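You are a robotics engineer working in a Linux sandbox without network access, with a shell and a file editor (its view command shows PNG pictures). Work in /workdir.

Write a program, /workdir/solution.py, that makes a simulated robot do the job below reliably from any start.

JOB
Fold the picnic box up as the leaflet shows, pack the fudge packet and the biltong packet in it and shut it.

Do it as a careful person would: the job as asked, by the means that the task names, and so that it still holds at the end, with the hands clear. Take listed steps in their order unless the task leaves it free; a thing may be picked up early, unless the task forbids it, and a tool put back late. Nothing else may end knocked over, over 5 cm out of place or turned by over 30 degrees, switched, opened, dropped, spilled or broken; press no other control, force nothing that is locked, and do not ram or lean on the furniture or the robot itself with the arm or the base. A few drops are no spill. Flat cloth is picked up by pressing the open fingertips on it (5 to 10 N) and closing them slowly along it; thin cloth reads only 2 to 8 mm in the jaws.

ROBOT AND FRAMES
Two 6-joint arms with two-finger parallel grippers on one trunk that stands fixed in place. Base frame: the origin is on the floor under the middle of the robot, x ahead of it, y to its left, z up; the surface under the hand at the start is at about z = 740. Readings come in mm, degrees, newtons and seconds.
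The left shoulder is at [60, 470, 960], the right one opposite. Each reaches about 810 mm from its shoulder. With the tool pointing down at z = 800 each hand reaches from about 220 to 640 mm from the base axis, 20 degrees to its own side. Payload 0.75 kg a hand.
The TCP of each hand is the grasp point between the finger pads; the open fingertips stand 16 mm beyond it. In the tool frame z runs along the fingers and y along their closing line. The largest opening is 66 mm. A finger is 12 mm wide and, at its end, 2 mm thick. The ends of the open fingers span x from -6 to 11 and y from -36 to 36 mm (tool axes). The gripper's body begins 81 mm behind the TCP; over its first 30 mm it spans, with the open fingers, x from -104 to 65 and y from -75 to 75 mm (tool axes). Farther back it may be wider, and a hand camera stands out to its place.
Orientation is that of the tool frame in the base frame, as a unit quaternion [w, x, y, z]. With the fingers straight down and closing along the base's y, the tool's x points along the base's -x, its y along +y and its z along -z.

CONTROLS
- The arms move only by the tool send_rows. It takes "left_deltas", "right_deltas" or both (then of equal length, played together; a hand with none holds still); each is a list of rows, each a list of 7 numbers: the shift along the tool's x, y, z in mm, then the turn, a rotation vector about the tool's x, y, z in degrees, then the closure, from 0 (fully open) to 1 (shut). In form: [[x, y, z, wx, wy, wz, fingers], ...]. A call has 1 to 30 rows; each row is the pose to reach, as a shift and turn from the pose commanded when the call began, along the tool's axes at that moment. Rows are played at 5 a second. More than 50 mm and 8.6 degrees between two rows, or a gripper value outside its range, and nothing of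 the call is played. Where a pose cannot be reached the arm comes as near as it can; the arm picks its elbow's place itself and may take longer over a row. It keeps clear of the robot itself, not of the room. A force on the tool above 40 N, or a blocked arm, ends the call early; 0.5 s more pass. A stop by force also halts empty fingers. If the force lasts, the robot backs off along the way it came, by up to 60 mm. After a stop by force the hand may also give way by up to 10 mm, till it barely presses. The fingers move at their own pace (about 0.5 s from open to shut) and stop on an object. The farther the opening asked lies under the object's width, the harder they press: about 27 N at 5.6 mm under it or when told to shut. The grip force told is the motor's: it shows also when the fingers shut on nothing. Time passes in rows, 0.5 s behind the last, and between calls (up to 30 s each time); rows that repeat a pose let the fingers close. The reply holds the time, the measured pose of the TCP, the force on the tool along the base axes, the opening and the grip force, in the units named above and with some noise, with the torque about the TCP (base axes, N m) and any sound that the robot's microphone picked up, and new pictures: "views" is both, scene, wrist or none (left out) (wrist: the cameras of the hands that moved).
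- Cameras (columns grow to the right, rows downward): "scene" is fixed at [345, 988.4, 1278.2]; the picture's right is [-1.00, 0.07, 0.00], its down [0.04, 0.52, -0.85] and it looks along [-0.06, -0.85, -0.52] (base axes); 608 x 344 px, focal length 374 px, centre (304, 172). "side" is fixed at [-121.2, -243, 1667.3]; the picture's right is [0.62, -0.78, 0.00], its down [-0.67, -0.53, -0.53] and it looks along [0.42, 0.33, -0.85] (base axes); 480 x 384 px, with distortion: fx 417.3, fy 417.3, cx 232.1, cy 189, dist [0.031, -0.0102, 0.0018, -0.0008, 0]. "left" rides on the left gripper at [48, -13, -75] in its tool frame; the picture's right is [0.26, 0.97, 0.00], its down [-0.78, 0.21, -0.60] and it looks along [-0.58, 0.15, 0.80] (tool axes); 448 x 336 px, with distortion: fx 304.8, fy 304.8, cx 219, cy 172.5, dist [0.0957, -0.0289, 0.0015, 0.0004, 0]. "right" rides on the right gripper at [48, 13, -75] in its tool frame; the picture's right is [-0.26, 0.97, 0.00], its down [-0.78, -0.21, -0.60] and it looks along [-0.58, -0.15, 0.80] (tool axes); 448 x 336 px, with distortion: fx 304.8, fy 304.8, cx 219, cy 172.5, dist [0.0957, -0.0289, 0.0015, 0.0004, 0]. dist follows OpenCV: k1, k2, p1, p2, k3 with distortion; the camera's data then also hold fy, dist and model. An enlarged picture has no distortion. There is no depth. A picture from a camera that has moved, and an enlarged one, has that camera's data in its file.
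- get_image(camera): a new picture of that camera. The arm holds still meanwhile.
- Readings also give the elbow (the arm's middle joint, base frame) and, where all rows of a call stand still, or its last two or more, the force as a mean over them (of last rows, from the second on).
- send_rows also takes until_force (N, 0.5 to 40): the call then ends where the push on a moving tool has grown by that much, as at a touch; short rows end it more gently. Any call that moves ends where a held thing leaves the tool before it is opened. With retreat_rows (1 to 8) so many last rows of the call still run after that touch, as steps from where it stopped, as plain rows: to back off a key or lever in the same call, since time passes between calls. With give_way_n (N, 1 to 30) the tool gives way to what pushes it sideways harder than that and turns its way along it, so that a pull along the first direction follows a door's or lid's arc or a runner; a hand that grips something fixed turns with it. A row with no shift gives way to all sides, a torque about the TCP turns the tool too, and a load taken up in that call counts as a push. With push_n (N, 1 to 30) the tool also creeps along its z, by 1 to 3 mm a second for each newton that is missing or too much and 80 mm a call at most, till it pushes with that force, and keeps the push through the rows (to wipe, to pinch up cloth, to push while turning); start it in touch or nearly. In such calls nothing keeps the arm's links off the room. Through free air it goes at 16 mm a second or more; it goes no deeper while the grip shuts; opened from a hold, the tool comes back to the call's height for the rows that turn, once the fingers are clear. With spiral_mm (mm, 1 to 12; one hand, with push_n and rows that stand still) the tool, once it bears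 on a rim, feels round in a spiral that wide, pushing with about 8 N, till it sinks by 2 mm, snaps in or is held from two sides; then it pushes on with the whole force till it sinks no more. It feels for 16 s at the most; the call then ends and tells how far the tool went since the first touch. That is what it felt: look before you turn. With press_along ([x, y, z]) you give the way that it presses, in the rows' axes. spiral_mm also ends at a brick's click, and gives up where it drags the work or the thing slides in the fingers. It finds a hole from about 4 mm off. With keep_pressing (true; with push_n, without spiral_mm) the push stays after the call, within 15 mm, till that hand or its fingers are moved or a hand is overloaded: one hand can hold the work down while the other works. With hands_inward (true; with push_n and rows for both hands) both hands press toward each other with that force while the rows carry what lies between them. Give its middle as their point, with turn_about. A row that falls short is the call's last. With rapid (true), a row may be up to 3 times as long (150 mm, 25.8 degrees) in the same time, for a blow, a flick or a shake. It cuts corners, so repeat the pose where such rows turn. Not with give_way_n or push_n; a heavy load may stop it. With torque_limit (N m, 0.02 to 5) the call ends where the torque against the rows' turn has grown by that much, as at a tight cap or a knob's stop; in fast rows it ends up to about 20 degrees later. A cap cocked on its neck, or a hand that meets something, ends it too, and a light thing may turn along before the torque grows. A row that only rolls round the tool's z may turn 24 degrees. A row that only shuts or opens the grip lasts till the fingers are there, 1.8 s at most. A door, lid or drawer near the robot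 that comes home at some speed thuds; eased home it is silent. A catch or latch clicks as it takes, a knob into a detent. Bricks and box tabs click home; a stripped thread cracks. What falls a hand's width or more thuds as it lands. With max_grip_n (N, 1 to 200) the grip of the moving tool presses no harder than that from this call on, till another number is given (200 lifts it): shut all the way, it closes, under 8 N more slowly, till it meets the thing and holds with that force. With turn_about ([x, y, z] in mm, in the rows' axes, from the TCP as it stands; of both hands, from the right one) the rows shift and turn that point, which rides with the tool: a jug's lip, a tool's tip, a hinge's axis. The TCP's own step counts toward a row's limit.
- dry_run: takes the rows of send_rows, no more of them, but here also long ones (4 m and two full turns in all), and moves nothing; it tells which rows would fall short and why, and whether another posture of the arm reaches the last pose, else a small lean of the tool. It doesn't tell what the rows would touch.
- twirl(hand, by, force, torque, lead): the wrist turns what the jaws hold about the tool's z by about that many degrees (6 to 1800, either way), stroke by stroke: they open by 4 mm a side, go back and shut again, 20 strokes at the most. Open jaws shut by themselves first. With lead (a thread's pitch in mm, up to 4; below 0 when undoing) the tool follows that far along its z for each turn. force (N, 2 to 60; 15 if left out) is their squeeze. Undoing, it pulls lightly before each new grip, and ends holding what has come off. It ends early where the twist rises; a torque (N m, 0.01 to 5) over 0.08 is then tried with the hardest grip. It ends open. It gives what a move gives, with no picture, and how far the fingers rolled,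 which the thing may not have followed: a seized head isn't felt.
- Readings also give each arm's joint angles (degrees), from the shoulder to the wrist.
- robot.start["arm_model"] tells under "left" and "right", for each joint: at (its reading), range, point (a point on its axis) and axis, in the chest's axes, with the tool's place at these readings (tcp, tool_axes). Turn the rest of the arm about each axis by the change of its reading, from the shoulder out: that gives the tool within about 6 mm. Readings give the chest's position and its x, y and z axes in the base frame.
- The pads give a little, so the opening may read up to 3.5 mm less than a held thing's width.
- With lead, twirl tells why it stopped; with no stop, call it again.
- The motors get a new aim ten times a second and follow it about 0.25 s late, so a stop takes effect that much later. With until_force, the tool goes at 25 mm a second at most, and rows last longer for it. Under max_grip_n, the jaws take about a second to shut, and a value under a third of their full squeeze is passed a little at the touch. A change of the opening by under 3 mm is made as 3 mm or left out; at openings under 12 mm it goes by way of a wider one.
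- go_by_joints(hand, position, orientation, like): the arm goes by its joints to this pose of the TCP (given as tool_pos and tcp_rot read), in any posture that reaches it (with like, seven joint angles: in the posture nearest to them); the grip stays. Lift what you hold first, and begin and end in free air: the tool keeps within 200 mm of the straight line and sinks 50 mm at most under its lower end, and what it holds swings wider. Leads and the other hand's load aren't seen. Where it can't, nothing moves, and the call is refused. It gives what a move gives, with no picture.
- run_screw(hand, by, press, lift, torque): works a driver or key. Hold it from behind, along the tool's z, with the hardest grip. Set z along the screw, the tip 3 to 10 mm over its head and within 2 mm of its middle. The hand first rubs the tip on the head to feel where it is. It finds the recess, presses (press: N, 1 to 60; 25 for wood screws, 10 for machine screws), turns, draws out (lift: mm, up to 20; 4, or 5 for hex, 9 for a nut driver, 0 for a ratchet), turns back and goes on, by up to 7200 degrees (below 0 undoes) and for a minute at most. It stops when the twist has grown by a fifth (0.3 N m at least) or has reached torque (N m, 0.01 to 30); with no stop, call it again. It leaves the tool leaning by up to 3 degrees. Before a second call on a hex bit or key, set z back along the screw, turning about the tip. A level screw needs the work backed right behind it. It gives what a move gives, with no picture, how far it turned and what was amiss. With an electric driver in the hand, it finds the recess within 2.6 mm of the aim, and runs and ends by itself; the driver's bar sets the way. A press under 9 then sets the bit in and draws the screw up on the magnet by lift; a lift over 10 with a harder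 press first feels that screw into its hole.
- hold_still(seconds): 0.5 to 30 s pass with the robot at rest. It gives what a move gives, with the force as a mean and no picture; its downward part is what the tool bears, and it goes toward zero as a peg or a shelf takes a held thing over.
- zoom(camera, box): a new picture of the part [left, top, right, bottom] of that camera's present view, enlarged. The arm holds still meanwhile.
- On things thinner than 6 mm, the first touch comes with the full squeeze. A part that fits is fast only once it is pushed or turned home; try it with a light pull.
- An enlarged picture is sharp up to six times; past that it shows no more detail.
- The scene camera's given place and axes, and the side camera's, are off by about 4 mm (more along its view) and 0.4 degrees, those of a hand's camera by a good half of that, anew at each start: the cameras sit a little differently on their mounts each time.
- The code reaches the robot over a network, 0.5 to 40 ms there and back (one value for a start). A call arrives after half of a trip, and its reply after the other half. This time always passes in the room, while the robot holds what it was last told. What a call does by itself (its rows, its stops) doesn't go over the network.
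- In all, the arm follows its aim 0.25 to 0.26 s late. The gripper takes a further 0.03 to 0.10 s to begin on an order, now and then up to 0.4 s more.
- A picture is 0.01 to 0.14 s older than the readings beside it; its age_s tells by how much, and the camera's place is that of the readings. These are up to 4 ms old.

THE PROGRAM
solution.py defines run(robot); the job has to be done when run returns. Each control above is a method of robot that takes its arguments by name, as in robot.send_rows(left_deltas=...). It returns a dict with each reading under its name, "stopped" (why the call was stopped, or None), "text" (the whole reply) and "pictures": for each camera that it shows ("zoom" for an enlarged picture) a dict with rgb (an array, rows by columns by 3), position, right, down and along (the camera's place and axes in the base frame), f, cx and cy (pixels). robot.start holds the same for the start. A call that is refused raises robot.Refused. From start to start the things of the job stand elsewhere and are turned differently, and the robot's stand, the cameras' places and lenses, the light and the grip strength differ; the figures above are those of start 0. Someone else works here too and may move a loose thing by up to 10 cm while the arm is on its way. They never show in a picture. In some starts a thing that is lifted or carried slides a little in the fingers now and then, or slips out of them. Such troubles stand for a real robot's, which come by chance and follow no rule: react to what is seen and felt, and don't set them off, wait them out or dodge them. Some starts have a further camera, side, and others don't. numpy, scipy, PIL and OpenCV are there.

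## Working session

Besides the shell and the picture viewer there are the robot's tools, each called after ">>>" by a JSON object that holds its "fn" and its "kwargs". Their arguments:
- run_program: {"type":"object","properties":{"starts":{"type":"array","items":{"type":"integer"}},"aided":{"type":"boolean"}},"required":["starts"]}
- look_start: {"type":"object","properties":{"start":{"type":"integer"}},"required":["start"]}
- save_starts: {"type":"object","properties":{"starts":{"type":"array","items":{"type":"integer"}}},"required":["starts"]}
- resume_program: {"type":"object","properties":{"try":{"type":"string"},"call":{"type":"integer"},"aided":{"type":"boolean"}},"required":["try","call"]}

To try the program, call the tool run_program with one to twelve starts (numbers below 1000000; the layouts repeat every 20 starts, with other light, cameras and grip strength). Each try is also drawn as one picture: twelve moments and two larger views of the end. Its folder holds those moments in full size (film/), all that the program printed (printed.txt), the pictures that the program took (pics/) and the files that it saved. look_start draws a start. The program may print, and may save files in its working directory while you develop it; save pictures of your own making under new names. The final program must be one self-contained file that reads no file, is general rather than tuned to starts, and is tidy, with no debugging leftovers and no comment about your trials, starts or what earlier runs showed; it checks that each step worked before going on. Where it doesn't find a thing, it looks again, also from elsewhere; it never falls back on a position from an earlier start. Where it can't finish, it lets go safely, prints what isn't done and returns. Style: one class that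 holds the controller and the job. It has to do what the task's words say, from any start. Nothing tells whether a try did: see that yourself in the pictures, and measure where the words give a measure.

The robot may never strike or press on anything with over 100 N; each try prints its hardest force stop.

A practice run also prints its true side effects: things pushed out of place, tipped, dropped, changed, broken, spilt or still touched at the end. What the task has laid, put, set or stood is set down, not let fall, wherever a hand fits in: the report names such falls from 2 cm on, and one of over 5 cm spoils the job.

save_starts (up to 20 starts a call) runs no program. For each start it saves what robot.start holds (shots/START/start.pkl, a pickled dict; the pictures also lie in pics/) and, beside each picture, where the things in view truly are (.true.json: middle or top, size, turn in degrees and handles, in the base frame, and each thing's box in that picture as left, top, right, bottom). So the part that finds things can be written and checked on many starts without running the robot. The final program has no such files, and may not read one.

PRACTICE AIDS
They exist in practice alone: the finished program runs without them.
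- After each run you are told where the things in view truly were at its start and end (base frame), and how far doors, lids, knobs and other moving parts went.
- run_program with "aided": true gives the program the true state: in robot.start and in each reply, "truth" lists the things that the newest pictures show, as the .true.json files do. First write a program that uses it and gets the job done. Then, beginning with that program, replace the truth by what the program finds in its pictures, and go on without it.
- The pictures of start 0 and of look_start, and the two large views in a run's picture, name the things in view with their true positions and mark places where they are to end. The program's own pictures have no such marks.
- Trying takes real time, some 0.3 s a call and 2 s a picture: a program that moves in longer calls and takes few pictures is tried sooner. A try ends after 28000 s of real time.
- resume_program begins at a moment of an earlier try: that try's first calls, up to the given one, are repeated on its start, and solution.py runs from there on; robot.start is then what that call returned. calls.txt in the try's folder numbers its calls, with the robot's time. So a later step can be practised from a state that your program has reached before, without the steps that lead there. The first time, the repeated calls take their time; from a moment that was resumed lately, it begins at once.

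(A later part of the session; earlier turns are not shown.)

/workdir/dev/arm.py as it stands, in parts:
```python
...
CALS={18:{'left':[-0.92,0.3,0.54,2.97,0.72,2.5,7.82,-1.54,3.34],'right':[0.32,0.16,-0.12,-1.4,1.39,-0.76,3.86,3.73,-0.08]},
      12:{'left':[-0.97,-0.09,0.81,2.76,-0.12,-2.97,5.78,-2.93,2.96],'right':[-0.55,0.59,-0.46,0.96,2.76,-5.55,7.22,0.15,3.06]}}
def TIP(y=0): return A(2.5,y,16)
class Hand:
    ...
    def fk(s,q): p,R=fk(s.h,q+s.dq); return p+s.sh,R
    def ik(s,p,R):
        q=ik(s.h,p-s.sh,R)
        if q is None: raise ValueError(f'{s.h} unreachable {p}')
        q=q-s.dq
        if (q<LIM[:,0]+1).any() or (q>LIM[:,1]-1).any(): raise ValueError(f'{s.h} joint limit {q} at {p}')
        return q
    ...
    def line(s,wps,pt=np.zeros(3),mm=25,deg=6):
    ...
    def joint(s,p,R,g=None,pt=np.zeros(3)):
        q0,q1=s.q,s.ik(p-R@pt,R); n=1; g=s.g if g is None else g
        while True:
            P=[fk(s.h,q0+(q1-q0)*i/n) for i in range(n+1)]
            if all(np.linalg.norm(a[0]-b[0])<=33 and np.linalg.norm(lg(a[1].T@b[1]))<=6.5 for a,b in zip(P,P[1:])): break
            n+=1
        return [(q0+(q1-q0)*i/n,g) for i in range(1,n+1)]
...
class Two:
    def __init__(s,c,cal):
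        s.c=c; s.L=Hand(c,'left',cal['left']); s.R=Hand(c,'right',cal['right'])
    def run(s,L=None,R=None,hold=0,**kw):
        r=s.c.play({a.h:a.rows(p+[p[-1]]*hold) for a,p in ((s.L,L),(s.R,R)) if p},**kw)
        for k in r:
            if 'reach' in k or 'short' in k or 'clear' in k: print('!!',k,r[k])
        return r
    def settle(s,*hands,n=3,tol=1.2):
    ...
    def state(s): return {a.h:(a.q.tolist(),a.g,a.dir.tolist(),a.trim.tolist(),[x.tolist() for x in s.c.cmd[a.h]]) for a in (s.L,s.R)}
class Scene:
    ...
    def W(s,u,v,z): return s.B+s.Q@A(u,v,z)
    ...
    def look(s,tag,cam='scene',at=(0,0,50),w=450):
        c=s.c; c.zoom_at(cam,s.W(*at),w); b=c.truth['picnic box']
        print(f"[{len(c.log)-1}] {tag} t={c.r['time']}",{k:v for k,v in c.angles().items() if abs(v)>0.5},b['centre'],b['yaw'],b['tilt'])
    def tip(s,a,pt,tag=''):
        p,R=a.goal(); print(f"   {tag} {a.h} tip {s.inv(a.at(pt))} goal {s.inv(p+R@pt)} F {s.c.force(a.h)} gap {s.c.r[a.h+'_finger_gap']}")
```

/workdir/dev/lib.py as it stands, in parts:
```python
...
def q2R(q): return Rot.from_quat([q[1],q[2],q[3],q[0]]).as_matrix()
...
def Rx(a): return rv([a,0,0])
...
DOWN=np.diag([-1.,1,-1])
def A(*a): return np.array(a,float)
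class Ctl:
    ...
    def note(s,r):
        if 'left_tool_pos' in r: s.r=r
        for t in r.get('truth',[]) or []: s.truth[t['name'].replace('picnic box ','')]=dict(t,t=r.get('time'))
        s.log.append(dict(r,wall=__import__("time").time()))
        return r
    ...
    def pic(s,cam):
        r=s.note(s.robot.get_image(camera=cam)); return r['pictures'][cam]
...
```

```bash
cd /workdir; cat dev/lib.py dev/kin.py dev/vis.py dev/cal.py
```

```text
import numpy as np, pickle, math
from scipy.spatial.transform import Rotation as Rot
np.set_printoptions(precision=1,suppress=True,linewidth=200)
H=('left','right')
def q2R(q): return Rot.from_quat([q[1],q[2],q[3],q[0]]).as_matrix()
def R2q(R):
    q=Rot.from_matrix(R).as_quat(); return [float(q[3]),float(q[0]),float(q[1]),float(q[2])]
def rv(v): return Rot.from_rotvec(np.radians(np.asarray(v,float))).as_matrix()
def lg(R): return np.degrees(Rot.from_matrix(R).as_rotvec())
def Rx(a): return rv([a,0,0])
def Ry(a): return rv([0,a,0])
def Rz(a): return rv([0,0,a])
DOWN=np.diag([-1.,1,-1])
def A(*a): return np.array(a,float)
class Ctl:
    def __init__(s,robot):
        s.robot=robot; s.r=robot.start; s.log=[]
        s.cmd={h:s.meas(h) for h in H}
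        s.g={h:float(np.clip(1-s.r[h+'_finger_gap']/66,0,1)) for h in H}
        for h in H:
            if s.r[h+'_grasp_force']>5: s.g[h]=1.0
        s.truth={}
        s.note(s.r)
    def note(s,r):
        if 'left_tool_pos' in r: s.r=r
        for t in r.get('truth',[]) or []: s.truth[t['name'].replace('picnic box ','')]=dict(t,t=r.get('time'))
        s.log.append(dict(r,wall=__import__("time").time()))
        return r
    def save(s): pickle.dump(s.log,open('log.pkl','wb'))
    def meas(s,h): return np.array(s.r[h+'_tool_pos'],float),q2R(s.r[h+'_tcp_rot'])
    def force(s,h): return np.array(s.r[h+'_force'],float)
    def play(s,paths,**kw):
        n=max(len(p) for p in paths.values())
        paths={h:list(p)+[p[-1]]*(n-len(p)) for h,p in paths.items()}
        views=kw.pop('views',None)
        for k in range(0,n,30):
            args={}
            for h,p in paths.items():
                p0,R0=s.cmd[h]
                args[h+'_deltas']=[[float(x) for x in (*(R0.T@(q-p0)),*lg(R0.T@R),g)] for q,R,g in p[k:k+30]]
            if views and k+30>=n: args['views']=views
            r=s.note(s.robot.send_rows(**args,**kw))
            for h,p in paths.items():
                q,R,g=p[k:k+30][-1]; s.cmd[h]=(q,R); s.g[h]=g
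            s.log[-1].update(cmd=dict(s.cmd),hands=list(paths))
            if r['stopped']:
                print('STOPPED',r['stopped'])
                for h in paths: s.cmd[h]=s.meas(h)
                break
        return r
    def line(s,h,wps,mm=30,deg=6,hold=0):
        p0,R0=s.cmd[h]; g=s.g[h]; out=[]
        for w in wps:
            p,R,g1=(list(w)+[None,None])[:3]
            p=p0 if p is None else np.asarray(p,float); R=R0 if R is None else R
            g1=g if g1 is None else g1
            d=lg(R0.T@R)
            n=max(1,math.ceil(np.linalg.norm(p-p0)/mm),math.ceil(np.linalg.norm(d)/deg))
            out+=[(p0+(p-p0)*i/n,R0@rv(d*i/n),g1) for i in range(1,n+1)]
            p0,R0,g=p,R,g1
        return out+[out[-1]]*hold
    def go(s,h,p=None,R=None,g=None,mm=30,deg=6,hold=0,**kw):
        return s.play({h:s.line(h,[(p,R,g)],mm,deg,hold)},**kw)
    def both(s,l,r,mm=30,deg=6,hold=0,**kw):
        return s.play({'left':s.line('left',[l],mm,deg,hold),'right':s.line('right',[r],mm,deg,hold)},**kw)
    def st(s,h,tag=''):
        p,R=s.meas(h); c,C=s.cmd[h]
        print(f"{tag} t={s.r['time']:.1f} {h} p={p} cmd-p={c-p} rot={lg(C@R.T)} F={s.force(h)} gap={s.r[h+'_finger_gap']} gf={s.r[h+'_grasp_force']}")
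    def pic(s,cam):
        r=s.note(s.robot.get_image(camera=cam)); return r['pictures'][cam]
    def zoom(s,cam,box):
        r=s.note(s.robot.zoom(camera=cam,box=[float(b) for b in box])); return r['pictures']['zoom']
    def zoom_at(s,cam,P,width):
        c=s.robot.start['pictures'].get(cam) or s.pic(cam)
        d=np.asarray(P,float)-c['position']; z=d@c['along']
        u=c['cx']+c['f']*(d@c['right'])/z; v=c['cy']+c['f']*(d@c['down'])/z
        hh,ww=c['rgb'].shape[:2]; w=width/2*c['f']/z; h=w*hh/ww
        return s.zoom(cam,[max(0,u-w),max(0,v-h),min(ww,u+w),min(hh,v+h)])
    def angles(s):
        return {k:t['now'] for k,t in s.truth.items() if 'now' in t and t['t']==s.log[-1].get('time')}
SH={'left':A(60,470,960),'right':A(60,-470,960)}
SG={'left':A(-1,1,1,-1,1,-1),'right':A(1,1,1,1,1,1)}
UP=A(60,0,300); FORE=300.; HAND=200.
def joints_of(r,h): return np.array(r[h+'_joint angles'],float)[[0,1,3,4,5,6]]*SG[h]
def fk(h,q,full=False):
    R1=Rz(q[0]); R2=R1@Ry(q[1]); e=SH[h]+R2@UP
    R3=R2@Ry(q[2]); w=e+R3@A(0,0,FORE)
    R4=R3@Rz(q[3]); R5=R4@Ry(q[4]); R6=R5@Rz(q[5])
    p=w+R6@A(0,0,HAND)
    if not full: return p,R6
    ax=[A(0,0,1),R1[:,1],R1[:,1],R3[:,2],R4[:,1],R5[:,2]]; pt=[SH[h],SH[h],e,w,w,w]
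    J=np.array([np.r_[np.cross(a,p-o),a] for a,o in zip(ax,pt)]).T
    return p,R6,J,e,w
def ik(h,p,R):
    w=p-R[:,2]*HAND-SH[h]
    q0=math.degrees(math.atan2(w[1],w[0])); r=math.hypot(w[0],w[1]); d=math.hypot(r,w[2]); L=math.hypot(60,300)
    cb=(d*d-L*L-FORE*FORE)/(2*L*FORE)
    if abs(cb)>1: return None
    b=math.acos(cb); a=math.atan2(r,w[2])-math.atan2(FORE*math.sin(b),L+FORE*math.cos(b))
    off=math.atan2(60,300); q1=math.degrees(a-off); q2=math.degrees(b+off)
    M=(Rz(q0)@Ry(q1+q2)).T@R
    q4=math.degrees(math.acos(np.clip(M[2,2],-1,1)))
    q3=math.degrees(math.atan2(M[1,2],M[0,2])); q5=math.degrees(math.atan2(M[2,1],-M[2,0]))
    return A(q0,q1,q2,q3,q4,q5)
LIM=np.array([[-175,175],[-104,70],[2,178],[-175,175],[-105,126],[-175,175]],float)
def qcmd(c,h): return ik(h,*c.cmd[h])
def jpath(c,h,qs,g=None,mm=35,deg=7):
    q0=qcmd(c,h); out=[]; g=c.g[h] if g is None else g
    for q1 in qs:
        n=1
        while True:
            P=[fk(h,q0+(q1-q0)*i/n) for i in range(n+1)]
            if all(np.linalg.norm(a[0]-b[0])<=mm and np.linalg.norm(lg(a[1].T@b[1]))<=deg for a,b in zip(P,P[1:])): break
            n+=1
        out+=[(p,R,g) for p,R in P[1:]]; q0=q1
    return out
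import cv2
TH=2.8
def mir(P): return [(-u,v) for u,v in P][::-1]
def flipv(P): return [(u,-v) for u,v in P][::-1]
_side=[(86.5,-88.3),(139.7,-88.3),(139.7,88.3),(86.5,88.3)]
_ear=[(89.5,88.2),(137.7,88.2),(137.7,128),(127.7,147.5),(89.5,147.5)]
_wing=[(82.2,151),(90,152.5),(99.5,158.5),(109,169),(118,183),(126.7,200),(126.7,293),(82.2,310.5)]
PAN={ # parent, hinge point, hinge axis, outline (ccw)
 'base':(None,(0,0),(1,0),[(-86.5,-91.5),(86.5,-91.5),(86.5,91.7),(-86.5,91.7)]),
 'right side':('base',(86.5,0),(0,-1),_side),
 'left side':('base',(-86.5,0),(0,1),mir(_side)),
 'right back ear':('right side',(0,88.2),(1,0),_ear),
 'left back ear':('left side',(0,88.2),(1,0),mir(_ear)),
 'right front ear':('right side',(0,-88.2),(-1,0),flipv(_ear)),
 'left front ear':('left side',(0,-88.2),(-1,0),mir(flipv(_ear))),
 'front wall':('base',(0,-91.5),(-1,0),[(-88,-144.5),(88,-144.5),(88,-91.5),(-88,-91.5)]),
 'wall top':('front wall',(0,-144.5),(-1,0),[(-84,-151.3),(84,-151.3),(84,-144.5),(-84,-144.5)]),
 'inner wall':('wall top',(0,-151.3),(-1,0),[(-81.5,-202.5),(-66,-202.5),(-63.5,-205.3),(-32.5,-205.3),(-30,-202.5),(30,-202.5),(32.5,-205.3),(63.5,-205.3),(66,-202.5),(81.5,-202.5),(83.7,-151.3),(-83.7,-151.3)]),
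 'back wall':('base',(0,91.7),(1,0),[(-86.5,91.7),(86.5,91.7),(86.5,144.7),(-86.5,144.7)]),
 'lid':('back wall',(0,144.7),(1,0),[(-82.2,144.7),(82.2,144.7),(82.2,318.1),(-82.2,318.1)]),
 'right lid wing':('lid',(82.2,0),(0,-1),_wing),
 'left lid wing':('lid',(-82.2,0),(0,1),mir(_wing)),
 'lid flap':('lid',(0,318.1),(1,0),[(-77.5,318.1),(77.5,318.1),(65.7,361.5),(-65.7,361.5)]),
}
def poses(ang):
    T={}
    for n,(par,p,a,_) in PAN.items():
        if par is None: T[n]=(np.eye(3),A(0,0,TH/2)); continue
        R0,t0=T[par]; R=rv(A(*a,0)*ang.get(n,0.)); o=A(*p,0)
        T[n]=(R0@R,t0+R0@(o-R@o))
    return T
def project(cam,Pc):
    x=Pc[...,0]/Pc[...,2]; y=Pc[...,1]/Pc[...,2]
    if 'dist' in cam:
        k1,k2,p1,p2,k3=cam['dist']; r2=np.minimum(x*x+y*y,1.5); s=1+k1*r2+k2*r2*r2+k3*r2**3
        x,y=x*s+2*p1*x*y+p2*(r2+2*x*x),y*s+p1*(r2+2*y*y)+2*p2*x*y
    return np.stack([cam['cx']-.5+cam['f']*x,cam['cy']-.5+cam.get('fy',cam['f'])*y],-1)
def camRt(cam):
    M=np.stack([cam['right'],cam['down'],cam['along']],1); U,_,V=np.linalg.svd(M)
    return U@V,np.array(cam['position'],float)
def draw(cam,Rc,tc,ang,scale=2,img=None,col=(0,0,255)):
    if img is None: img=cv2.resize(cam['rgb'],None,fx=scale,fy=scale,interpolation=cv2.INTER_CUBIC)
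    T=poses(ang)
    for n,(_,_,_,poly) in PAN.items():
        R,t=T[n]; P=np.c_[np.array(poly),np.full(len(poly),TH/2)]@R.T+t
        for a,b in zip(P,np.roll(P,-1,0)):
            Pc=(np.linspace(a,b,12)-tc)@Rc
            ok=(Pc[:,2]>10)&(np.hypot(Pc[:,0],Pc[:,1])<1.2*Pc[:,2])
            if ok.sum()>1: cv2.polylines(img,[((project(cam,Pc[ok])+.5)*scale*8-4).astype(np.int32)],False,col,1,cv2.LINE_AA,3)
    return img
def flat_samples(step=5):
    m=np.zeros((6200,3200),np.uint8); out=[]
    polys=[np.array(v[3],float) for v in PAN.values()]
    def inside(p): return any(cv2.pointPolygonTest(P.astype('f'),(float(p[0]),float(p[1])),False)>=0 for P in polys)
    for P in polys:
        for a,b in zip(P,np.roll(P,-1,0)):
            L=np.linalg.norm(b-a)
            if L<8: continue
            d=(b-a)/L; n=A(d[1],-d[0])
            for s in np.arange(3,L-2.9,step):
                p=a+d*s
                if not inside(p+n*1) and not inside(p+n*7): out.append(np.r_[p,d,n])
    return np.array(out)
FS=flat_samples()
def fit_flat(cam,Rc,tc,sig_t=15.,sig_r=5.,verbose=False):
    rgb=cv2.GaussianBlur(cam['rgb'].astype('f'),(0,0),0.8)
    S=rgb.sum(2); F=(rgb[...,0]-rgb[...,1])/(S+40); hh,ww=S.shape
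    R0,t0=Rc.copy(),tc.copy()
    P=np.c_[FS[:,:2],np.full(len(FS),TH)]; D=np.c_[FS[:,2:4],0*FS[:,0]]; N=np.c_[FS[:,4:6],0*FS[:,0]]
    for rng in (60,40,25,12,6,4,4):
        Pp=P.copy(); vis=((tc-P)*N).sum(1)>0; Pp[vis,2]=TH/2
        Pc=(Pp-tc)@Rc; ok=(Pc[:,2]>20)&(np.hypot(Pc[:,0],Pc[:,1])<1.0*Pc[:,2])
        Pp,Pc=Pp[ok],Pc[ok]; x=project(cam,Pc); d=project(cam,Pc+D[ok]@Rc)-x; d/=np.linalg.norm(d,axis=1)[:,None]
        n=np.c_[d[:,1],-d[:,0]]; n*=np.sign(((project(cam,Pc+N[ok]@Rc)-x)*n).sum(1))[:,None]
        s=np.arange(-rng-6,rng+6.1,.5); X=(x[:,None]+s[None,:,None]*n[:,None]).astype('f')
        f=cv2.remap(F,X[...,0],X[...,1],cv2.INTER_LINEAR,borderValue=np.nan); br=cv2.remap(S,X[...,0],X[...,1],cv2.INTER_LINEAR,borderValue=0)
        g=f[:,9:-15]-f[:,15:-9]; wide=f[:,:-24]-f[:,24:]
        good=(br[:,:-24]>130)&(br[:,24:]>100)&(wide>0.05)&(f[:,:-24]<0.16)
        g=np.where(good&np.isfinite(g),g,0); k=(g*np.exp(-(s[12:-12]/rng/1.5)**2)).argmax(1); i=np.arange(len(k))
        sel=g[i,k]>0.02; e=s[12:-12][k]
        if sel.sum()<8: return Rc,tc,0,9,None
        Pp,n,tgt=Pp[sel],n[sel],(x+e[:,None]*n)[sel]
        for it in range(6):
            res=lambda R,t:((project(cam,(Pp-t)@R)-tgt)*n).sum(1)
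            r=res(Rc,tc); J=np.stack([(res(Rc,tc+e*.01)-r)/.01 for e in np.eye(3)]+[(res(rv(e*.01)@Rc,tc)-r)/.01 for e in np.eye(3)],1)
            sc=max(0.7,rng/4/(1+it*.5)); w=1/(1+(r/sc)**2)**2/sc**2*0.3
            pr=np.r_[tc-t0,lg(Rc@R0.T)]; Wp=np.diag([1/sig_t**2]*3+[1/sig_r**2]*3)
            Hs=J.T@(J*w[:,None])+Wp; dx=-np.linalg.solve(Hs,J.T@(w*r)+Wp@pr)
            tc=tc+dx[:3]; Rc=rv(dx[3:])@Rc
    inl=np.abs(r)<1.5
    return Rc,tc,int(inl.sum()),float(np.sqrt(np.mean(r[inl]**2))) if inl.any() else 9,(Pp[inl],n[inl],tgt[inl])
for f in ('lib','kin','vis'): exec(open(f'dev/{f}.py').read())
from scipy.optimize import least_squares
import sys
np.set_printoptions(precision=2)
SIG=np.r_[1,1,1,3,3,3, 10,10,10, 2.5,2.5,2.5, .25,.25,.25]
for run in sys.argv[1:]:
    L=pickle.load(open(f'runs/{run}/log.pkl','rb'))
    tr={t['name']:t for t in L[0]['truth']}; B=A(*tr['picnic box']['centre']); B[2]=740
    d=A(*tr['picnic box lid']['centre'])-A(*tr['picnic box wall top']['centre']); Q=Rz(np.degrees(np.arctan2(-d[0],d[1])))
    for h in H:
        obs=[]
        for r in L[1:]:
            if h not in r.get('pictures',{}): continue
            cam=r['pictures'][h]
            Rw,tw=camRt(cam); R0,t0=Q.T@Rw,Q.T@(tw-B)
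            R,t,n,rms,M=fit_flat(cam,R0,t0)
            if n<25: continue
            p,Rt=A(*r[h+'_tool_pos']),q2R(r[h+'_tcp_rot']); q=ik(h,p,Rt)
            obs.append((cam,q,Rt.T@Rw,Rt.T@(tw-p),M))
        def res(z,sel):
            out=[]
            for cam,q,Rm,tm,(P,n,tgt) in sel:
                p,R=fk(h,q+z[:6]); p=p+z[6:9]
                Rc=Q.T@R@Rm@rv(z[12:15]); tc=Q.T@(p+R@(tm+z[9:12])-B)
                out.append(((project(cam,(P-tc)@Rc)-tgt)*n).sum(1)*.4)
            return np.concatenate(out+[z/SIG])
        z=least_squares(res,np.zeros(15),args=(obs,),loss='soft_l1').x
        print(run,h,z.round(2).tolist(),np.sqrt(np.mean(res(z,obs)[:-15]**2))/.4, 'mount sd',np.std([o[3] for o in obs],0))
        p0=A(*L[0][h+'_tool_pos']); q=ik(h,p0,q2R(L[0][h+'_tcp_rot'])); print('   err at start pose',fk(h,q+z[:6])[0]+z[6:9]-p0)
        for k in range(3):
            z2=least_squares(res,np.zeros(15),args=(obs[k::3],),loss='soft_l1').x
            print('   subset',[ (fk(h,q+z2[:6])[0]+z2[6:9]-fk(h,q+z[:6])[0]-z[6:9]) for q in (ik(h,A(340,50,760),Rx(-30 if h=='left' else 30)@Rz(a)@DOWN) for a in (0,90))])
```

```bash
cd /workdir; ls runs/009_start12 runs/009_start12/pics runs/002_start5/pics; cat runs/009_start12/out.txt; cat runs/009_start12/calls.txt
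```

```text
runs/002_start5/pics:
000_left.json
000_left.png
000_right.json
000_right.png
000_scene.json
000_scene.png
000_side.json
000_side.png
001_zoom.json
001_zoom.png
002_zoom.json
002_zoom.png
003_zoom.json
003_zoom.png
004_zoom.json
004_zoom.png
005_zoom.json
005_zoom.png
006_zoom.json
006_zoom.png
007_zoom.json
007_zoom.png
008_zoom.json
008_zoom.png
009_side.json
009_side.png

runs/009_start12:
calls.txt
film
film.png
log.pkl
out.txt
pics
printed.txt
solution.py

runs/009_start12/pics:
000_left.json
000_left.png
000_right.json
000_right.png
000_scene.json
000_scene.png
000_side.json
000_side.png
013_zoom.json
013_zoom.png
014_right.json
014_right.png
016_zoom.json
016_zoom.png
019_zoom.json
019_zoom.png
    left tip [104.6 -29.1   6.4] goal [105. -30.   8.] F [ 2.2 -1.2 -3.2] gap 0.0
    right tip [ 111.8 -159.6    6. ] goal [ 112. -160.    8.] F [ 6.8  3.4 -2.7] gap 66.0
    left tip [107.2 -31.7   3.5] goal [105. -26. -12.] F [-5.4  4.4 16.1] gap 0.0
    right tip [ 112.7 -158.1    1.3] goal [ 112. -160.   -4.] F [-2.6 -2.   1.9] gap 66.0
    right tip [ 114.9 -150.8    0.4] goal [ 112. -150.   -4.] F [-5.2 -4.9  1.8] gap 66.0
    right tip [ 117.2 -149.5    0.4] goal [ 112. -144.   -4.] F [-5.4 -6.5  2.7] gap 66.0
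    right tip [ 121.9 -148.9    0.3] goal [ 112. -138.   -4.] F [-6.1 -9.6  4.9] gap 66.0
    right tip [ 126.3 -148.1    0.4] goal [ 112. -132.   -4.] F [ -6.3 -11.2   5.5] gap 66.0
[11] in t=14.0 {} [378.0, 123.0, 742.0] 8.0 0
    right tip [ 122.4 -148.4    0.6] goal [ 112. -132.    4.] F [ 8.3  1.1 -3.2] gap 66.0
[14] 4 t=15.7 {} [378.0, 123.0, 742.0] 8.0 0
    right tip [ 120.6 -148.4    4.2] goal [ 112. -130.   12.] F [ 1.9 -4.3 -2.1] gap 66.0
[16] 12 t=17.5 {'right front ear': 3.7} [378.0, 123.0, 742.0] 8.0 0
1 3.2 s send_rows
2 4.7 s send_rows
3 5.5 s send_rows
4 6.2 s send_rows
5 6.9 s send_rows
6 8.8 s send_rows
7 10.4 s send_rows
8 11.5 s send_rows
9 12.8 s send_rows
10 14.0 s send_rows
11 14.0 s zoom
12 14.0 s get_image
13 15.7 s send_rows
14 15.8 s zoom
15 17.5 s send_rows
16 17.5 s zoom
```

View /workdir/dev/scene12.png

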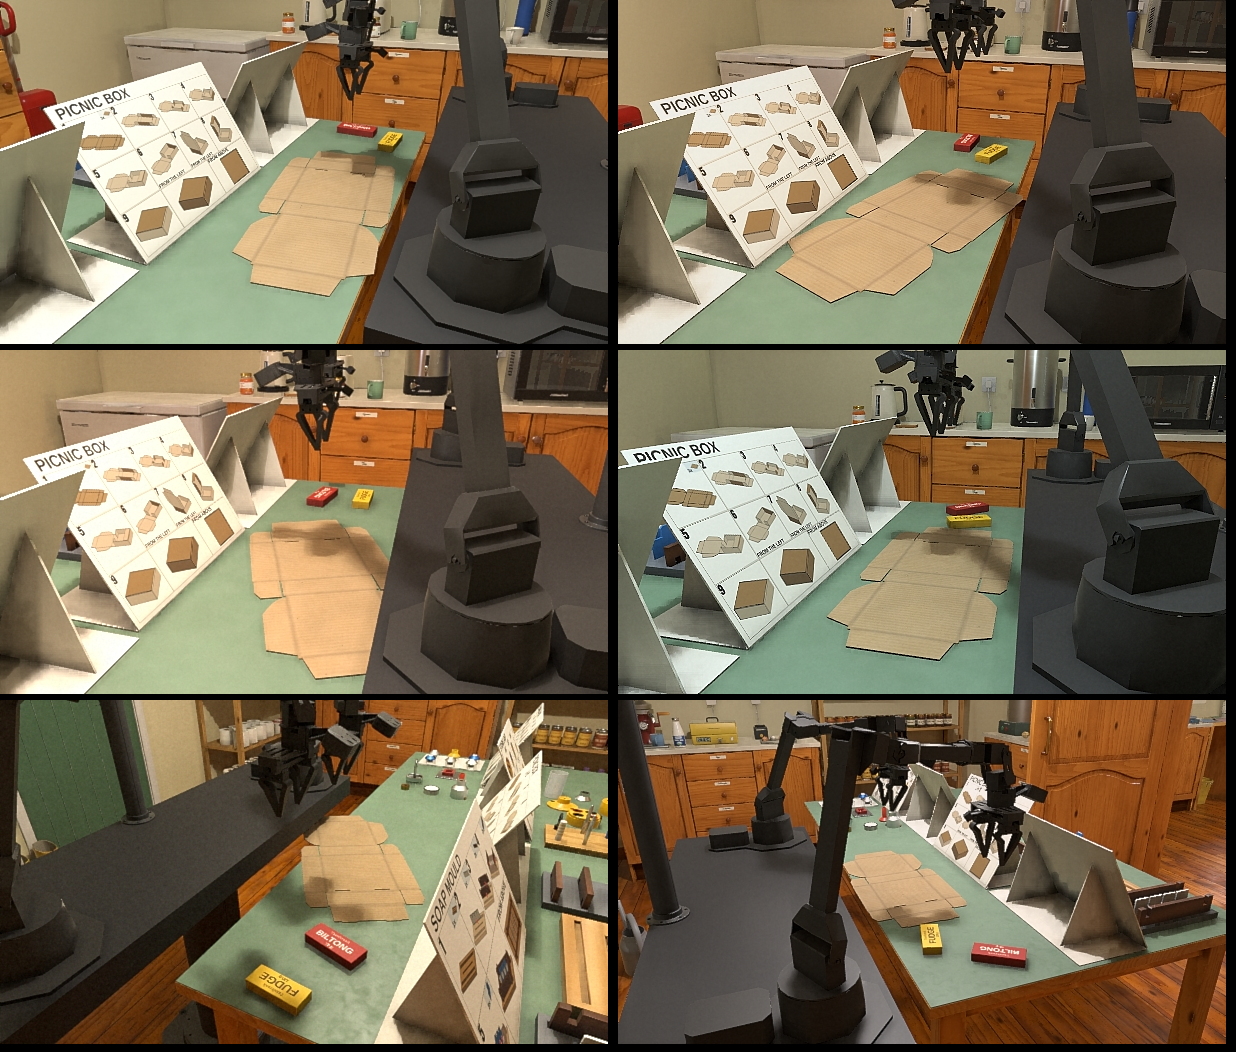

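```bash
cd /workdir; cat > dev/e7.py <<'E'
def main(c,robot):
    T=Two(c,CALS[12]); L,R=T.L,T.R; S=Scene(c,T); W=S.W; Q=S.Q
    RR=Q@Rx(45)@DOWN; RL=Q@Rx(-35)@DOWN
    tr=TIP(); tl=TIP()
    T.run(L.joint(W(105,30,40),RL,1,tl),R.joint(W(108,-160,40),RR,1,tr))
    T.run(L.line([(W(105,30,8),)],tl,8),R.line([(W(108,-160,8),)],tr,8))
    T.settle(L,R); S.tip(L,tl); S.tip(R,tr)
    T.run(L.line([(W(105,34,-12),)],tl,3),R.line([(W(108,-160,-2),)],tr,3)); S.tip(L,tl); S.tip(R,tr)
    T.run(R=R.line([(W(104,-136,-2),)],tr,3)); S.tip(R,tr)
    def arc(a,r,u=106): return W(u,-88.2-r*math.cos(math.radians(a)),1.4+r*math.sin(math.radians(a)))
    for a in (15,30,45):
        T.run(R=R.line([(arc(a,47),)],tr,2)); S.tip(R,tr); S.look(a,at=(112,-120,20),w=250)
    if abs(c.truth['right front ear']['now'])<10: return
    for a in (60,90,120,150):
        T.run(R=R.line([(arc(b,40),) for b in range(30,a+1,10)],tr,6)); S.tip(R,tr); S.look(f'push {a}',at=(112,-100,20),w=300)
        T.run(R=R.line([(arc(b,40),) for b in range(a-10,19,-10)],tr,8)); S.look('released',at=(112,-100,20),w=300)
    c.note(robot.hold_still(seconds=15)); S.look('waited',at=(112,-100,20),w=300)
E
dev/mk dev/arm.py dev/e7.py
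```

```text
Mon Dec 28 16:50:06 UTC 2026
```

>>> {"fn": "run_program", "kwargs": {"starts": [12], "aided": true}}

```text
start 12: the program ran to its end; ended at 17 s after 13 calls; force stops 0; side effects: picnic right side is still touched; picture: runs/010_start12/film.png
truly, at the start (base frame, mm): picnic box middle [375.0, 124.0, 741.0], turned 8.0 degrees; fudge packet middle [304.0, -193.0, 751.0], turned -94.0 degrees; picnic box inside top [375.0, 126.0, 743.0], turned 8.0 degrees; biltong packet middle [424.0, -258.0, 751.0], turned 177.0 degrees; picnic box left side middle [263.0, 109.0, 741.0], turned to 0.0 degrees (shut 90.0, open 0.0); picnic box front wall middle [391.0, 7.0, 741.0], turned to -0.0 degrees (shut 90.0, open 0.0); picnic box left front ear middle [279.0, -7.0, 741.0], turned to -0.0 degrees (shut 90.0, open 0.0); picnic box wall top middle [395.0, -22.0, 741.0], turned to -0.0 degrees (shut 90.0, open 0.0); picnic box inner wall middle [399.0, -52.0, 741.0], turned to -0.0 degrees (shut 90.0, open 0.0); picnic box right side middle [487.0, 140.0, 741.0], turned to 0.0 degrees (shut 90.0, open 0.0); picnic box back wall middle [359.0, 242.0, 741.0], turned to -0.0 degrees (shut 90.0, open 0.0); picnic box right front ear middle [503.0, 23.0, 741.0], turned to -0.0 degrees (shut 90.0, open 0.0); picnic box left back ear middle [247.0, 225.0, 741.0], turned to 0.0 degrees (shut 90.0, open 0.0); picnic box right back ear middle [471.0, 256.0, 741.0], turned to 0.0 degrees (shut 90.0, open 0.0); picnic box lid middle [344.0, 354.0, 741.0], turned to 0.0 degrees (shut 90.0, open 0.0); soap mould leaflet middle [676.0, -126.0, 873.0], turned 90.0 degrees
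truly, at the end (base frame, mm): picnic box middle [381.0, 121.0, 741.0], turned 8.0 degrees; fudge packet middle [304.0, -193.0, 751.0], turned -94.0 degrees; picnic box inside top [380.0, 122.0, 743.0], turned 8.0 degrees; biltong packet middle [424.0, -258.0, 751.0], turned 177.0 degrees; picnic box right side middle [493.0, 136.0, 741.0], turned to -0.0 degrees (shut 90.0, open 0.0); picnic box right front ear middle [509.0, 20.0, 742.0], turned to 0.0 degrees (shut 90.0, open 0.0); picnic box right back ear middle [476.0, 253.0, 742.0], turned to 0.1 degrees (shut 90.0, open 0.0); picnic box front wall middle [397.0, 3.0, 742.0], turned to 0.0 degrees (shut 90.0, open 0.0); picnic box wall top middle [401.0, -26.0, 742.0], turned to -0.0 degrees (shut 90.0, open 0.0); picnic box inner wall middle [405.0, -55.0, 742.0], turned to -0.0 degrees (shut 90.0, open 0.0); picnic box back wall middle [364.0, 238.0, 742.0], turned to 0.0 degrees (shut 90.0, open 0.0); picnic box right lid wing middle [450.0, 367.0, 742.0], turned to 0.0 degrees (shut 90.0, open 0.0); picnic box left front ear middle [285.0, -11.0, 742.0], turned to 0.0 degrees (shut 90.0, open 0.0); picnic box lid middle [349.0, 350.0, 742.0], turned to -0.0 degrees (shut 90.0, open 0.0); picnic box left side middle [268.0, 105.0, 742.0], turned to -0.0 degrees (shut 90.0, open 0.0); soap mould leaflet middle [676.0, -126.0, 873.0], turned 90.0 degrees
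truly, parts that move: picnic box left side turns from 90 (shut) to 0 (open) degrees: 0 at the start, 0 to 0 on the way, -0 at the end; picnic box front wall turns from 90 (shut) to 0 (open) degrees: -0 at the start, -0 to -0 on the way, 0 at the end; picnic box left front ear turns from 90 (shut) to 0 (open) degrees: -0 at the start, -0 to -0 on the way, 0 at the end; picnic box wall top turns from 90 (shut) to 0 (open) degrees: -0 at the start, -0 to -0 on the way, -0 at the end; picnic box inner wall turns from 90 (shut) to 0 (open) degrees: -0 at the start, -0 to -0 on the way, -0 at the end; picnic box right side turns from 90 (shut) to 0 (open) degrees: 0 at the start, 0 to 0 on the way, -0 at the end; picnic box back wall turns from 90 (shut) to 0 (open) degrees: -0 at the start, -0 to -0 on the way, 0 at the end; picnic box right front ear turns from 90 (shut) to 0 (open) degrees: -0 at the start, -0 to -0 on the way, 0 at the end
```

```bash
cd /workdir; dev/show 3 0.7
```

```text
    left tip [105.1  29.5   7.5] goal [105.  30.   8.] F [-3.8  2.   2.5] gap 0.0
    right tip [ 105.7 -160.6    5.3] goal [ 108. -160.    8.] F [ 6.6  3.7 -3.2] gap 0.0
    left tip [109.   25.1   3.5] goal [105.  34. -12.] F [-9.4  5.9 18.6] gap 0.0
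    right tip [ 107.9 -160.4    0.1] goal [ 108. -160.   -2.] F [-4.6 -2.8  3.3] gap 0.0
    right tip [ 115.2 -152.4   -0.6] goal [ 104. -136.   -2.] F [-3.8 -8.9  4.4] gap 0.0
    right tip [ 100.6 -132.3    8.6] goal [ 106.  -133.6   13.6] F [ 0.6  0.3 -2.3] gap 0.0
[9] 15 t=13.1 {} [380.0, 121.0, 741.0] 8.0 0
    right tip [ 102.9 -131.    19.1] goal [ 106.  -128.9   24.9] F [ 1.9  1.1 -2.5] gap 0.0
[11] 30 t=15.1 {} [380.0, 121.0, 741.0] 8.0 0
    right tip [ 103.6 -123.5   29.6] goal [ 106.  -121.4   34.6] F [ 1.   1.4 -3.4] gap 0.0
[13] 45 t=17.0 {} [381.0, 121.0, 741.0] 8.0 0
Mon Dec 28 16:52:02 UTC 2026
```

```bash
cd /workdir; cat > dev/stiff.py <<'E'
for f in ('lib','kin'): exec(open(f'dev/{f}.py').read())
import glob
np.set_printoptions(precision=2)
X=[];Y=[]
for fn in sorted(glob.glob('runs/*/log.pkl')):
    L=pickle.load(open(fn,'rb'))
    for r in L:
        if 'cmd' not in r or r['stopped'] or any('reach' in k for k in r): continue
        for h in H:
            qc=ik(h,*r['cmd'][h]); q=ik(h,A(*r[h+'_tool_pos']),q2R(r[h+'_tcp_rot']))
            if qc is None or q is None or np.abs(qc-q).max()>5: continue
            J=fk(h,q,True)[2]; J=J.copy(); J[:3]/=1000
            tau=J.T@np.r_[r[h+'_force'],r[h+'_ft_torque']]
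            X.append(np.radians(qc-q)); Y.append(-tau)
X=np.array(X);Y=np.array(Y); print(len(X))
for i in range(6):
    M=np.c_[X[:,i],np.ones(len(X))]; k=np.linalg.lstsq(M,Y[:,i],rcond=None)[0]
    print(i,k,'res',np.std(M@k-Y[:,i]).round(3),'sd',np.std(Y[:,i]).round(3), 'corr',np.corrcoef(X[:,i],Y[:,i])[0,1].round(3))
E
python3 dev/stiff.py; python3 - <<'E'
import pickle
L=pickle.load(open('/workdir/runs/010_start12/log.pkl','rb'))
print(L[6]['text'])
print(L[0].keys())
print(L[0]['arm_model']['left'])
E
```

```text
515
0 [28.68 -0.02] res 0.419 sd 0.454 corr 0.386
1 [57.9   0.28] res 1.053 sd 1.255 corr 0.544
2 [59.91 -0.01] res 0.799 sd 0.935 corr 0.52
3 [ 5.87 -0.03] res 0.169 sd 0.177 corr 0.3
4 [46.36  0.11] res 0.652 sd 0.699 corr 0.361
5 [1.41 0.01] res 0.043 sd 0.044 corr 0.286
time: 8.7
left_tool_pos: [486.6, 177.9, 759.5]
left_tcp_rot: [0.04, -0.069, 0.941, -0.329]
left_force: [-9.4, 5.9, 18.6]
left_ft_torque: [-0.03, 0.13, -0.07]
left_finger_gap: 0.0
left_grasp_force: 21.5
left_joint angles: [22.8, 41.6, 0.0, 98.3, 65.6, 34.9, -23.1]
left_elbow: [285.0, 376.0, 1145.1]
right_tool_pos: [505.8, -28.5, 749.5]
right_tcp_rot: [-0.02, -0.017, 0.927, 0.374]
right_force: [-4.6, -2.8, 3.3]
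right_ft_torque: [-0.01, 0.05, 0.0]
right_finger_gap: 0.0
right_grasp_force: 21.3
right_joint angles: [33.6, 61.6, 0.0, 60.1, 54.5, 48.1, -3.0]
right_elbow: [303.0, -307.9, 1050.0]
left joints allow a turn about the tool's z of: [150.0, -200.0]
right joints allow a turn about the tool's z of: [170.0, -170.0]
chest position: [-0.3, 0.1, 960.1]
chest axes: [[1.0, 0.0, 0.0004], [0.0, 1.0, 0.0], [-0.0004, 0.0, 1.0]]
dict_keys(['stopped', 'text', 'time', 'left_tool_pos', 'left_tcp_rot', 'left_force', 'left_ft_torque', 'left_finger_gap', 'left_grasp_force', 'left_joint angles', 'left_elbow', 'right_tool_pos', 'right_tcp_rot', 'right_force', 'right_ft_torque', 'right_finger_gap', 'right_grasp_force', 'right_joint angles', 'right_elbow', 'chest position', 'chest axes', 'truth', 'pictures', 'arm_model', 'wall'])
{'at': [53.89, 26.42, 0.0, 70.2, 0.14, 84.76, 53.53], 'range': [[-175.0, 175.0], [-104.0, 70.0], [0.0, 0.0], [2.0, 178.0], [-175.0, 175.0], [-105.0, 126.0], [-175.0, 175.0]], 'point': [[60.0, 470.0, -48.0], [60.0, 470.0, 0.0], [60.0, 470.0, 0.0], [170.1, 319.1, 242.2], [287.1, 158.6, 219.1], [345.7, 78.3, 207.6], [344.0, 80.2, 102.9]], 'axis': [[0.0, 0.0, -1.0], [0.8079, 0.5893, 0.0], [0.0, 0.0, 0.0], [0.8079, 0.5893, 0.0], [-0.5853, 0.8025, 0.1153], [0.8078, 0.5895, -0.0024], [0.0161, -0.018, 0.9997]], 'slides': [False, False, False, False, False, False, False], 'tcp': [342.5, 81.9, 7.9], 'tool_axes': [[-0.9999, 0.0051, 0.0154], [0.0054, 0.9998, 0.0179], [-0.0153, 0.018, -0.9997]]}
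```

```bash
cd /workdir; cat >> dev/stiff.py <<'E'
Xd=np.degrees(X)
big=np.where(np.abs(Xd).max(1)>1.3)[0]
for i in big[::3][:45]: print(Xd[i],Y[i])
E
python3 dev/stiff.py | tail -46
```

```text
515
0 [28.68 -0.02] res 0.419 sd 0.454 corr 0.386
1 [57.9   0.28] res 1.053 sd 1.255 corr 0.544
2 [59.91 -0.01] res 0.799 sd 0.935 corr 0.52
3 [ 5.87 -0.03] res 0.169 sd 0.177 corr 0.3
4 [46.36  0.11] res 0.652 sd 0.699 corr 0.361
5 [1.41 0.01] res 0.043 sd 0.044 corr 0.286
[ 0.02  1.12 -1.56  0.37  0.77 -0.14] [-0.4  -0.6  -1.69  0.28 -0.97  0.  ]
[ 0.29  0.09  0.53  1.57  0.18 -0.78] [ 0.03  0.79  0.64 -0.06  0.09  0.05]
[-0.28 -0.06 -0.13  1.32 -0.36 -0.66] [-0.03 -0.14 -0.85  0.16 -0.45  0.04]
[ 0.14 -1.16  0.66  1.41  0.08 -0.61] [ 0.09 -0.31  1.02 -0.03  0.66  0.08]
[ 0.22 -1.23  0.76  1.52 -0.12 -0.7 ] [ 0.07 -0.39  0.97 -0.08  0.66  0.04]
[ 0.16 -0.45 -0.03  1.37  0.25 -1.09] [-0.31 -0.54  0.4   0.08  0.48  0.07]
[ 0.16 -0.95  0.47  1.46 -0.19 -0.71] [ 0.4  -0.66  0.52  0.08  0.54  0.07]
[ 0.34 -1.51  0.81  0.59 -0.53  0.16] [0.99 0.17 1.68 0.01 1.31 0.05]
[-0.21 -1.42  0.58  0.74  0.03 -0.42] [ 0.28 -0.35  1.18 -0.11  1.01 -0.02]
[-0.26 -1.52  0.73  0.4  -0.19 -0.5 ] [-0.1  -0.32  1.05 -0.15  0.94 -0.07]
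[ 0.26 -1.42  0.86  0.96  0.03 -0.25] [ 0.23 -0.47  0.82 -0.06  0.68  0.02]
[-0.23  1.16 -1.75  0.1   0.35 -0.58] [-0.25 -0.15 -1.26 -0.27 -0.88 -0.06]
[-0.32 -1.46  0.25  0.61 -0.12  0.3 ] [ 0.6  -0.26  1.45  0.07  1.23  0.06]
[ 0.28  0.27  0.1   1.5  -0.4  -1.62] [-0.22  0.31 -1.06  0.09 -0.67 -0.05]
[ 0.25 -1.49  0.8   0.38 -0.59 -0.  ] [-0.07  0.68  2.04  0.07  1.57 -0.  ]
[-0.36 -1.45  0.8   0.13 -0.45 -0.61] [-0.15 -0.26  1.57 -0.    1.42 -0.05]
[ 0.32 -2.    1.54  1.23 -0.49 -1.08] [ 1.62 -0.42  1.07 -0.03  1.38 -0.03]
[ 0.3   1.61  0.43  1.48 -0.88 -0.73] [ 1.06  6.9   1.58  0.65 -1.42  0.04]
[ 0.22  1.65  0.43  1.44 -0.78 -0.57] [ 0.31  7.21  2.05  0.64 -1.1   0.06]
[ 1.97 -1.77  1.11  1.3  -0.05 -0.51] [ 3.37 -0.73  0.78  0.5   1.66  0.11]
[ 0.36 -1.37  1.23  0.7  -0.64 -0.66] [ 0.36 -0.38  0.36  0.01  0.51  0.03]
[ 0.55  1.87  0.24  0.59 -1.15  0.78] [ 0.3   7.12  0.56  0.28 -2.05  0.03]
[ 0.47  1.74  0.49  0.48 -1.4   0.92] [ 0.96  7.58  1.46  0.58 -2.06  0.02]
[ 0.36 -2.04  0.62  0.78 -0.48 -0.61] [ 0.39 -1.14 -0.21  0.24  0.42  0.05]
```

```bash
cd /workdir; cat > dev/rs <<'E'
#!/usr/bin/env python3
# rs RUN CALL files... : build solution.py for a resume from that call
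import sys,pickle,subprocess
run,call=sys.argv[1],int(sys.argv[2])
L=pickle.load(open(f'/workdir/runs/{run}/log.pkl','rb'))
off=L[0].get('call0',0); i=call-off
k=max(j for j in range(i+1) if 'cmd' in L[j])
truth={}
for r in L[:i+1]:
    for t in r.get('truth',[]) or []: truth[t['name'].replace('picnic box ','')]=dict(t,t=r.get('time'))
cams={n:{k:(v.tolist() if hasattr(v,'tolist') else v) for k,v in p.items() if k!='rgb'}|{'shape':p['rgb'].shape if 'rgb' in p else p['shape']} for n,p in L[0]['cams'].items()} if 'cams' in L[0] else {n:{k:(v.tolist() if hasattr(v,'tolist') else v) for k,v in p.items() if k!='rgb'}|{'shape':p['rgb'].shape} for n,p in L[0]['pictures'].items()}
st={'call':call,'cmd':{h:[x.tolist() for x in v] for h,v in L[k]['cmd'].items()},'two':L[k].get('two'),'g':L[k].get('g'),'truth':truth,'cams':cams,
    'r':{a:b for a,b in L[k].items() if a not in('pictures','truth','cmd','text','two','cams','arm_model')}}
open('/workdir/dev/_st.py','w').write('RESUME='+repr(st).replace('array(','np.array(')+'\n')
subprocess.run(['/workdir/dev/mk','dev/_st.py',*sys.argv[3:]])
E
chmod +x dev/rs
python3 - <<'E'
import re
s=open('/workdir/dev/lib.py').read()
s=s.replace("""        s.robot=robot; s.r=robot.start; s.log=[]
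""","""        s.robot=robot; s.r=robot.start; s.log=[]; RS=globals().get('RESUME'); s.RS=RS; s.two=None
        if RS and 'left_tool_pos' not in s.r: s.r=RS['r']
        s.cams=RS['cams'] if RS else {n:dict(p,shape=p['rgb'].shape) for n,p in robot.start['pictures'].items()}
""")
s=s.replace("""        s.truth={}
        s.note(s.r)
""","""        s.truth={}; s.call0=0
        if RS:
            s.cmd={h:(np.array(p),np.array(R)) for h,(p,R) in RS['cmd'].items()}; s.truth=RS['truth']; s.g=RS['g'] or s.g; s.call0=RS['call']
        s.note(robot.start); s.log[0].update(call0=s.call0,cams=s.cams)
        if RS: s.log[0].update(s.r,cmd=dict(s.cmd),two=RS['two'],g=dict(s.g),truth=[dict(t,name=k) for k,t in s.truth.items()])
""")
s=s.replace("s.log[-1].update(cmd=dict(s.cmd),hands=list(paths))","s.log[-1].update(cmd=dict(s.cmd),hands=list(paths),g=dict(s.g),two=s.two.state() if s.two else None)")
s=s.replace("c=s.robot.start['pictures'].get(cam) or s.pic(cam)","c=s.cams[cam] if cam in('scene','side') else s.pic(cam)")
s=s.replace("hh,ww=c['rgb'].shape[:2]; w=width","hh,ww=(c['shape'] if 'shape' in c else c['rgb'].shape)[:2]; w=width")
open('/workdir/dev/lib.py','w').write(s)
s=open('/workdir/dev/arm.py').read()
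s=s.replace("""s.R=Hand(c,'right',cal['right'])
""","""s.R=Hand(c,'right',cal['right']); c.two=s
        if c.RS:
            for a in (s.L,s.R):
                if c.RS['two']: q,g,d,t=c.RS['two'][a.h][:4]; a.q,a.g,a.dir,a.trim=A(*q),g,A(*d),A(*t)
                else: a.q=ik(a.h,*c.cmd[a.h])
""")
s=s.replace("[{len(c.log)-1}]","[{len(c.log)-1+c.call0}]")
open('/workdir/dev/arm.py','w').write(s)
E
cat > dev/e8.py <<'E'
def main(c,robot):
    T=Two(c,CALS[12]); L,R=T.L,T.R; S=Scene(c,T); W=S.W; Q=S.Q
    tr=TIP(-33); tl=TIP()
    def arc(a,r,u=112): return W(u,-88.2-r*math.cos(math.radians(a)),1.4+r*math.sin(math.radians(a)))
    S.tip(R,tr)
    for a in (25,35,50):
        T.run(R=R.line([(arc(a,44),)],tr,2)); S.tip(R,tr); S.look(a,at=(112,-120,20),w=250)
    if abs(c.truth['right front ear']['now'])<10: return
    for a in (60,90,120,150):
        T.run(R=R.line([(arc(b,42),) for b in range(50,a+1,10)],tr,6)); S.tip(R,tr); S.look(f'push {a}',at=(112,-100,20),w=300)
        T.run(R=R.line([(arc(b,42),) for b in range(a-10,19,-10)],tr,8)); S.look('released',at=(112,-100,20),w=300)
    c.note(robot.hold_still(seconds=15)); S.look('waited',at=(112,-100,20),w=300)
E
dev/rs 009_start12 15 dev/arm.py dev/e8.py
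```

```text
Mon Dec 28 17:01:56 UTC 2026
```

>>> {"fn": "resume_program", "kwargs": {"try": "009_start12", "call": 15, "aided": true}}

```text
start 12: the program ran to its end; ended at 22 s after 6 calls; force stops 0; side effects: picnic right side is still touched; picture: runs/011_start12/film.png
truly, at the start (base frame, mm): picnic box middle [375.0, 124.0, 741.0], turned 8.0 degrees; fudge packet middle [304.0, -193.0, 751.0], turned -94.0 degrees; picnic box inside top [375.0, 126.0, 743.0], turned 8.0 degrees; biltong packet middle [424.0, -258.0, 751.0], turned 177.0 degrees; picnic box left side middle [263.0, 109.0, 741.0], turned to 0.0 degrees (shut 90.0, open 0.0); picnic box front wall middle [391.0, 7.0, 741.0], turned to -0.0 degrees (shut 90.0, open 0.0); picnic box left front ear middle [279.0, -7.0, 741.0], turned to -0.0 degrees (shut 90.0, open 0.0); picnic box wall top middle [395.0, -22.0, 741.0], turned to -0.0 degrees (shut 90.0, open 0.0); picnic box inner wall middle [399.0, -52.0, 741.0], turned to -0.0 degrees (shut 90.0, open 0.0); picnic box right side middle [487.0, 140.0, 741.0], turned to 0.0 degrees (shut 90.0, open 0.0); picnic box back wall middle [359.0, 242.0, 741.0], turned to -0.0 degrees (shut 90.0, open 0.0); picnic box right front ear middle [503.0, 23.0, 741.0], turned to -0.0 degrees (shut 90.0, open 0.0); picnic box left back ear middle [247.0, 225.0, 741.0], turned to 0.0 degrees (shut 90.0, open 0.0); picnic box right back ear middle [471.0, 256.0, 741.0], turned to 0.0 degrees (shut 90.0, open 0.0); picnic box lid middle [344.0, 354.0, 741.0], turned to 0.0 degrees (shut 90.0, open 0.0); soap mould leaflet middle [676.0, -126.0, 873.0], turned 90.0 degrees
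truly, at the end (base frame, mm): picnic box middle [378.0, 123.0, 742.0], turned 8.0 degrees; fudge packet middle [304.0, -193.0, 751.0], turned -94.0 degrees; picnic box inside top [378.0, 124.0, 743.0], turned 8.0 degrees; biltong packet middle [424.0, -258.0, 751.0], turned 177.0 degrees; picnic box right side middle [490.0, 139.0, 741.0], turned to -0.0 degrees (shut 90.0, open 0.0); picnic box right front ear middle [508.0, 23.0, 742.0], turned to 0.7 degrees (shut 90.0, open 0.0); picnic box front wall middle [396.0, 6.0, 742.0], turned to 0.0 degrees (shut 90.0, open 0.0); picnic box wall top middle [400.0, -24.0, 742.0], turned to -0.0 degrees (shut 90.0, open 0.0); picnic box right back ear middle [473.0, 255.0, 742.0], turned to 0.0 degrees (shut 90.0, open 0.0); picnic box inner wall middle [405.0, -53.0, 742.0], turned to -0.0 degrees (shut 90.0, open 0.0); picnic box back wall middle [361.0, 240.0, 742.0], turned to 0.0 degrees (shut 90.0, open 0.0); picnic box left side middle [266.0, 106.0, 742.0], turned to 0.0 degrees (shut 90.0, open 0.0); picnic box left front ear middle [284.0, -10.0, 742.0], turned to 0.0 degrees (shut 90.0, open 0.0); soap mould leaflet middle [676.0, -126.0, 873.0], turned 90.0 degrees; picnic box right lid wing middle [445.0, 370.0, 742.0], turned to 0.0 degrees (shut 90.0, open 0.0); picnic box left back ear middle [249.0, 222.0, 742.0], turned to 0.0 degrees (shut 90.0, open 0.0)
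truly, parts that move: picnic box left side turns from 90 (shut) to 0 (open) degrees: 0 at the start, 0 to 0 on the way, 0 at the end; picnic box front wall turns from 90 (shut) to 0 (open) degrees: -0 at the start, -0 to -0 on the way, 0 at the end; picnic box left front ear turns from 90 (shut) to 0 (open) degrees: -0 at the start, -0 to -0 on the way, 0 at the end; picnic box wall top turns from 90 (shut) to 0 (open) degrees: -0 at the start, -0 to -0 on the way, -0 at the end; picnic box inner wall turns from 90 (shut) to 0 (open) degrees: -0 at the start, -0 to -0 on the way, -0 at the end; picnic box right side turns from 90 (shut) to 0 (open) degrees: 0 at the start, 0 to 0 on the way, -0 at the end; picnic box back wall turns from 90 (shut) to 0 (open) degrees: -0 at the start, -0 to -0 on the way, 0 at the end; picnic box right front ear turns from 90 (shut) to 0 (open) degrees: -0 at the start, -0 to 3.7 on the way, 0.7 at the end
```

```bash
cd /workdir; dev/show 3 0.7
```

```text
    right tip [ 116.9 -147.4    4.3] goal [ 107.8 -123.9   26.8] F [ 2.1 -3.9 -3.1] gap 66.0
    right tip [ 111.4 -129.9   14.6] goal [ 112.  -128.1   20. ] F [-4.3 -4.4  1.9] gap 66.0
[17] 25 t=19.0 {'right front ear': 0.7} [378.0, 123.0, 742.0] 8.0 0
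    right tip [ 111.  -126.3   18.5] goal [ 112.  -124.2   26.6] F [ 4.3  2.6 -2.6] gap 66.0
[19] 35 t=20.4 {'right front ear': 0.7} [378.0, 123.0, 742.0] 8.0 0
    right tip [ 111.5 -118.5   27.4] goal [ 112.  -116.5   35.1] F [-3.1 -2.8  0.2] gap 66.0
[21] 50 t=22.1 {'right front ear': 0.7} [378.0, 123.0, 742.0] 8.0 0
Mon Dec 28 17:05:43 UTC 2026
```

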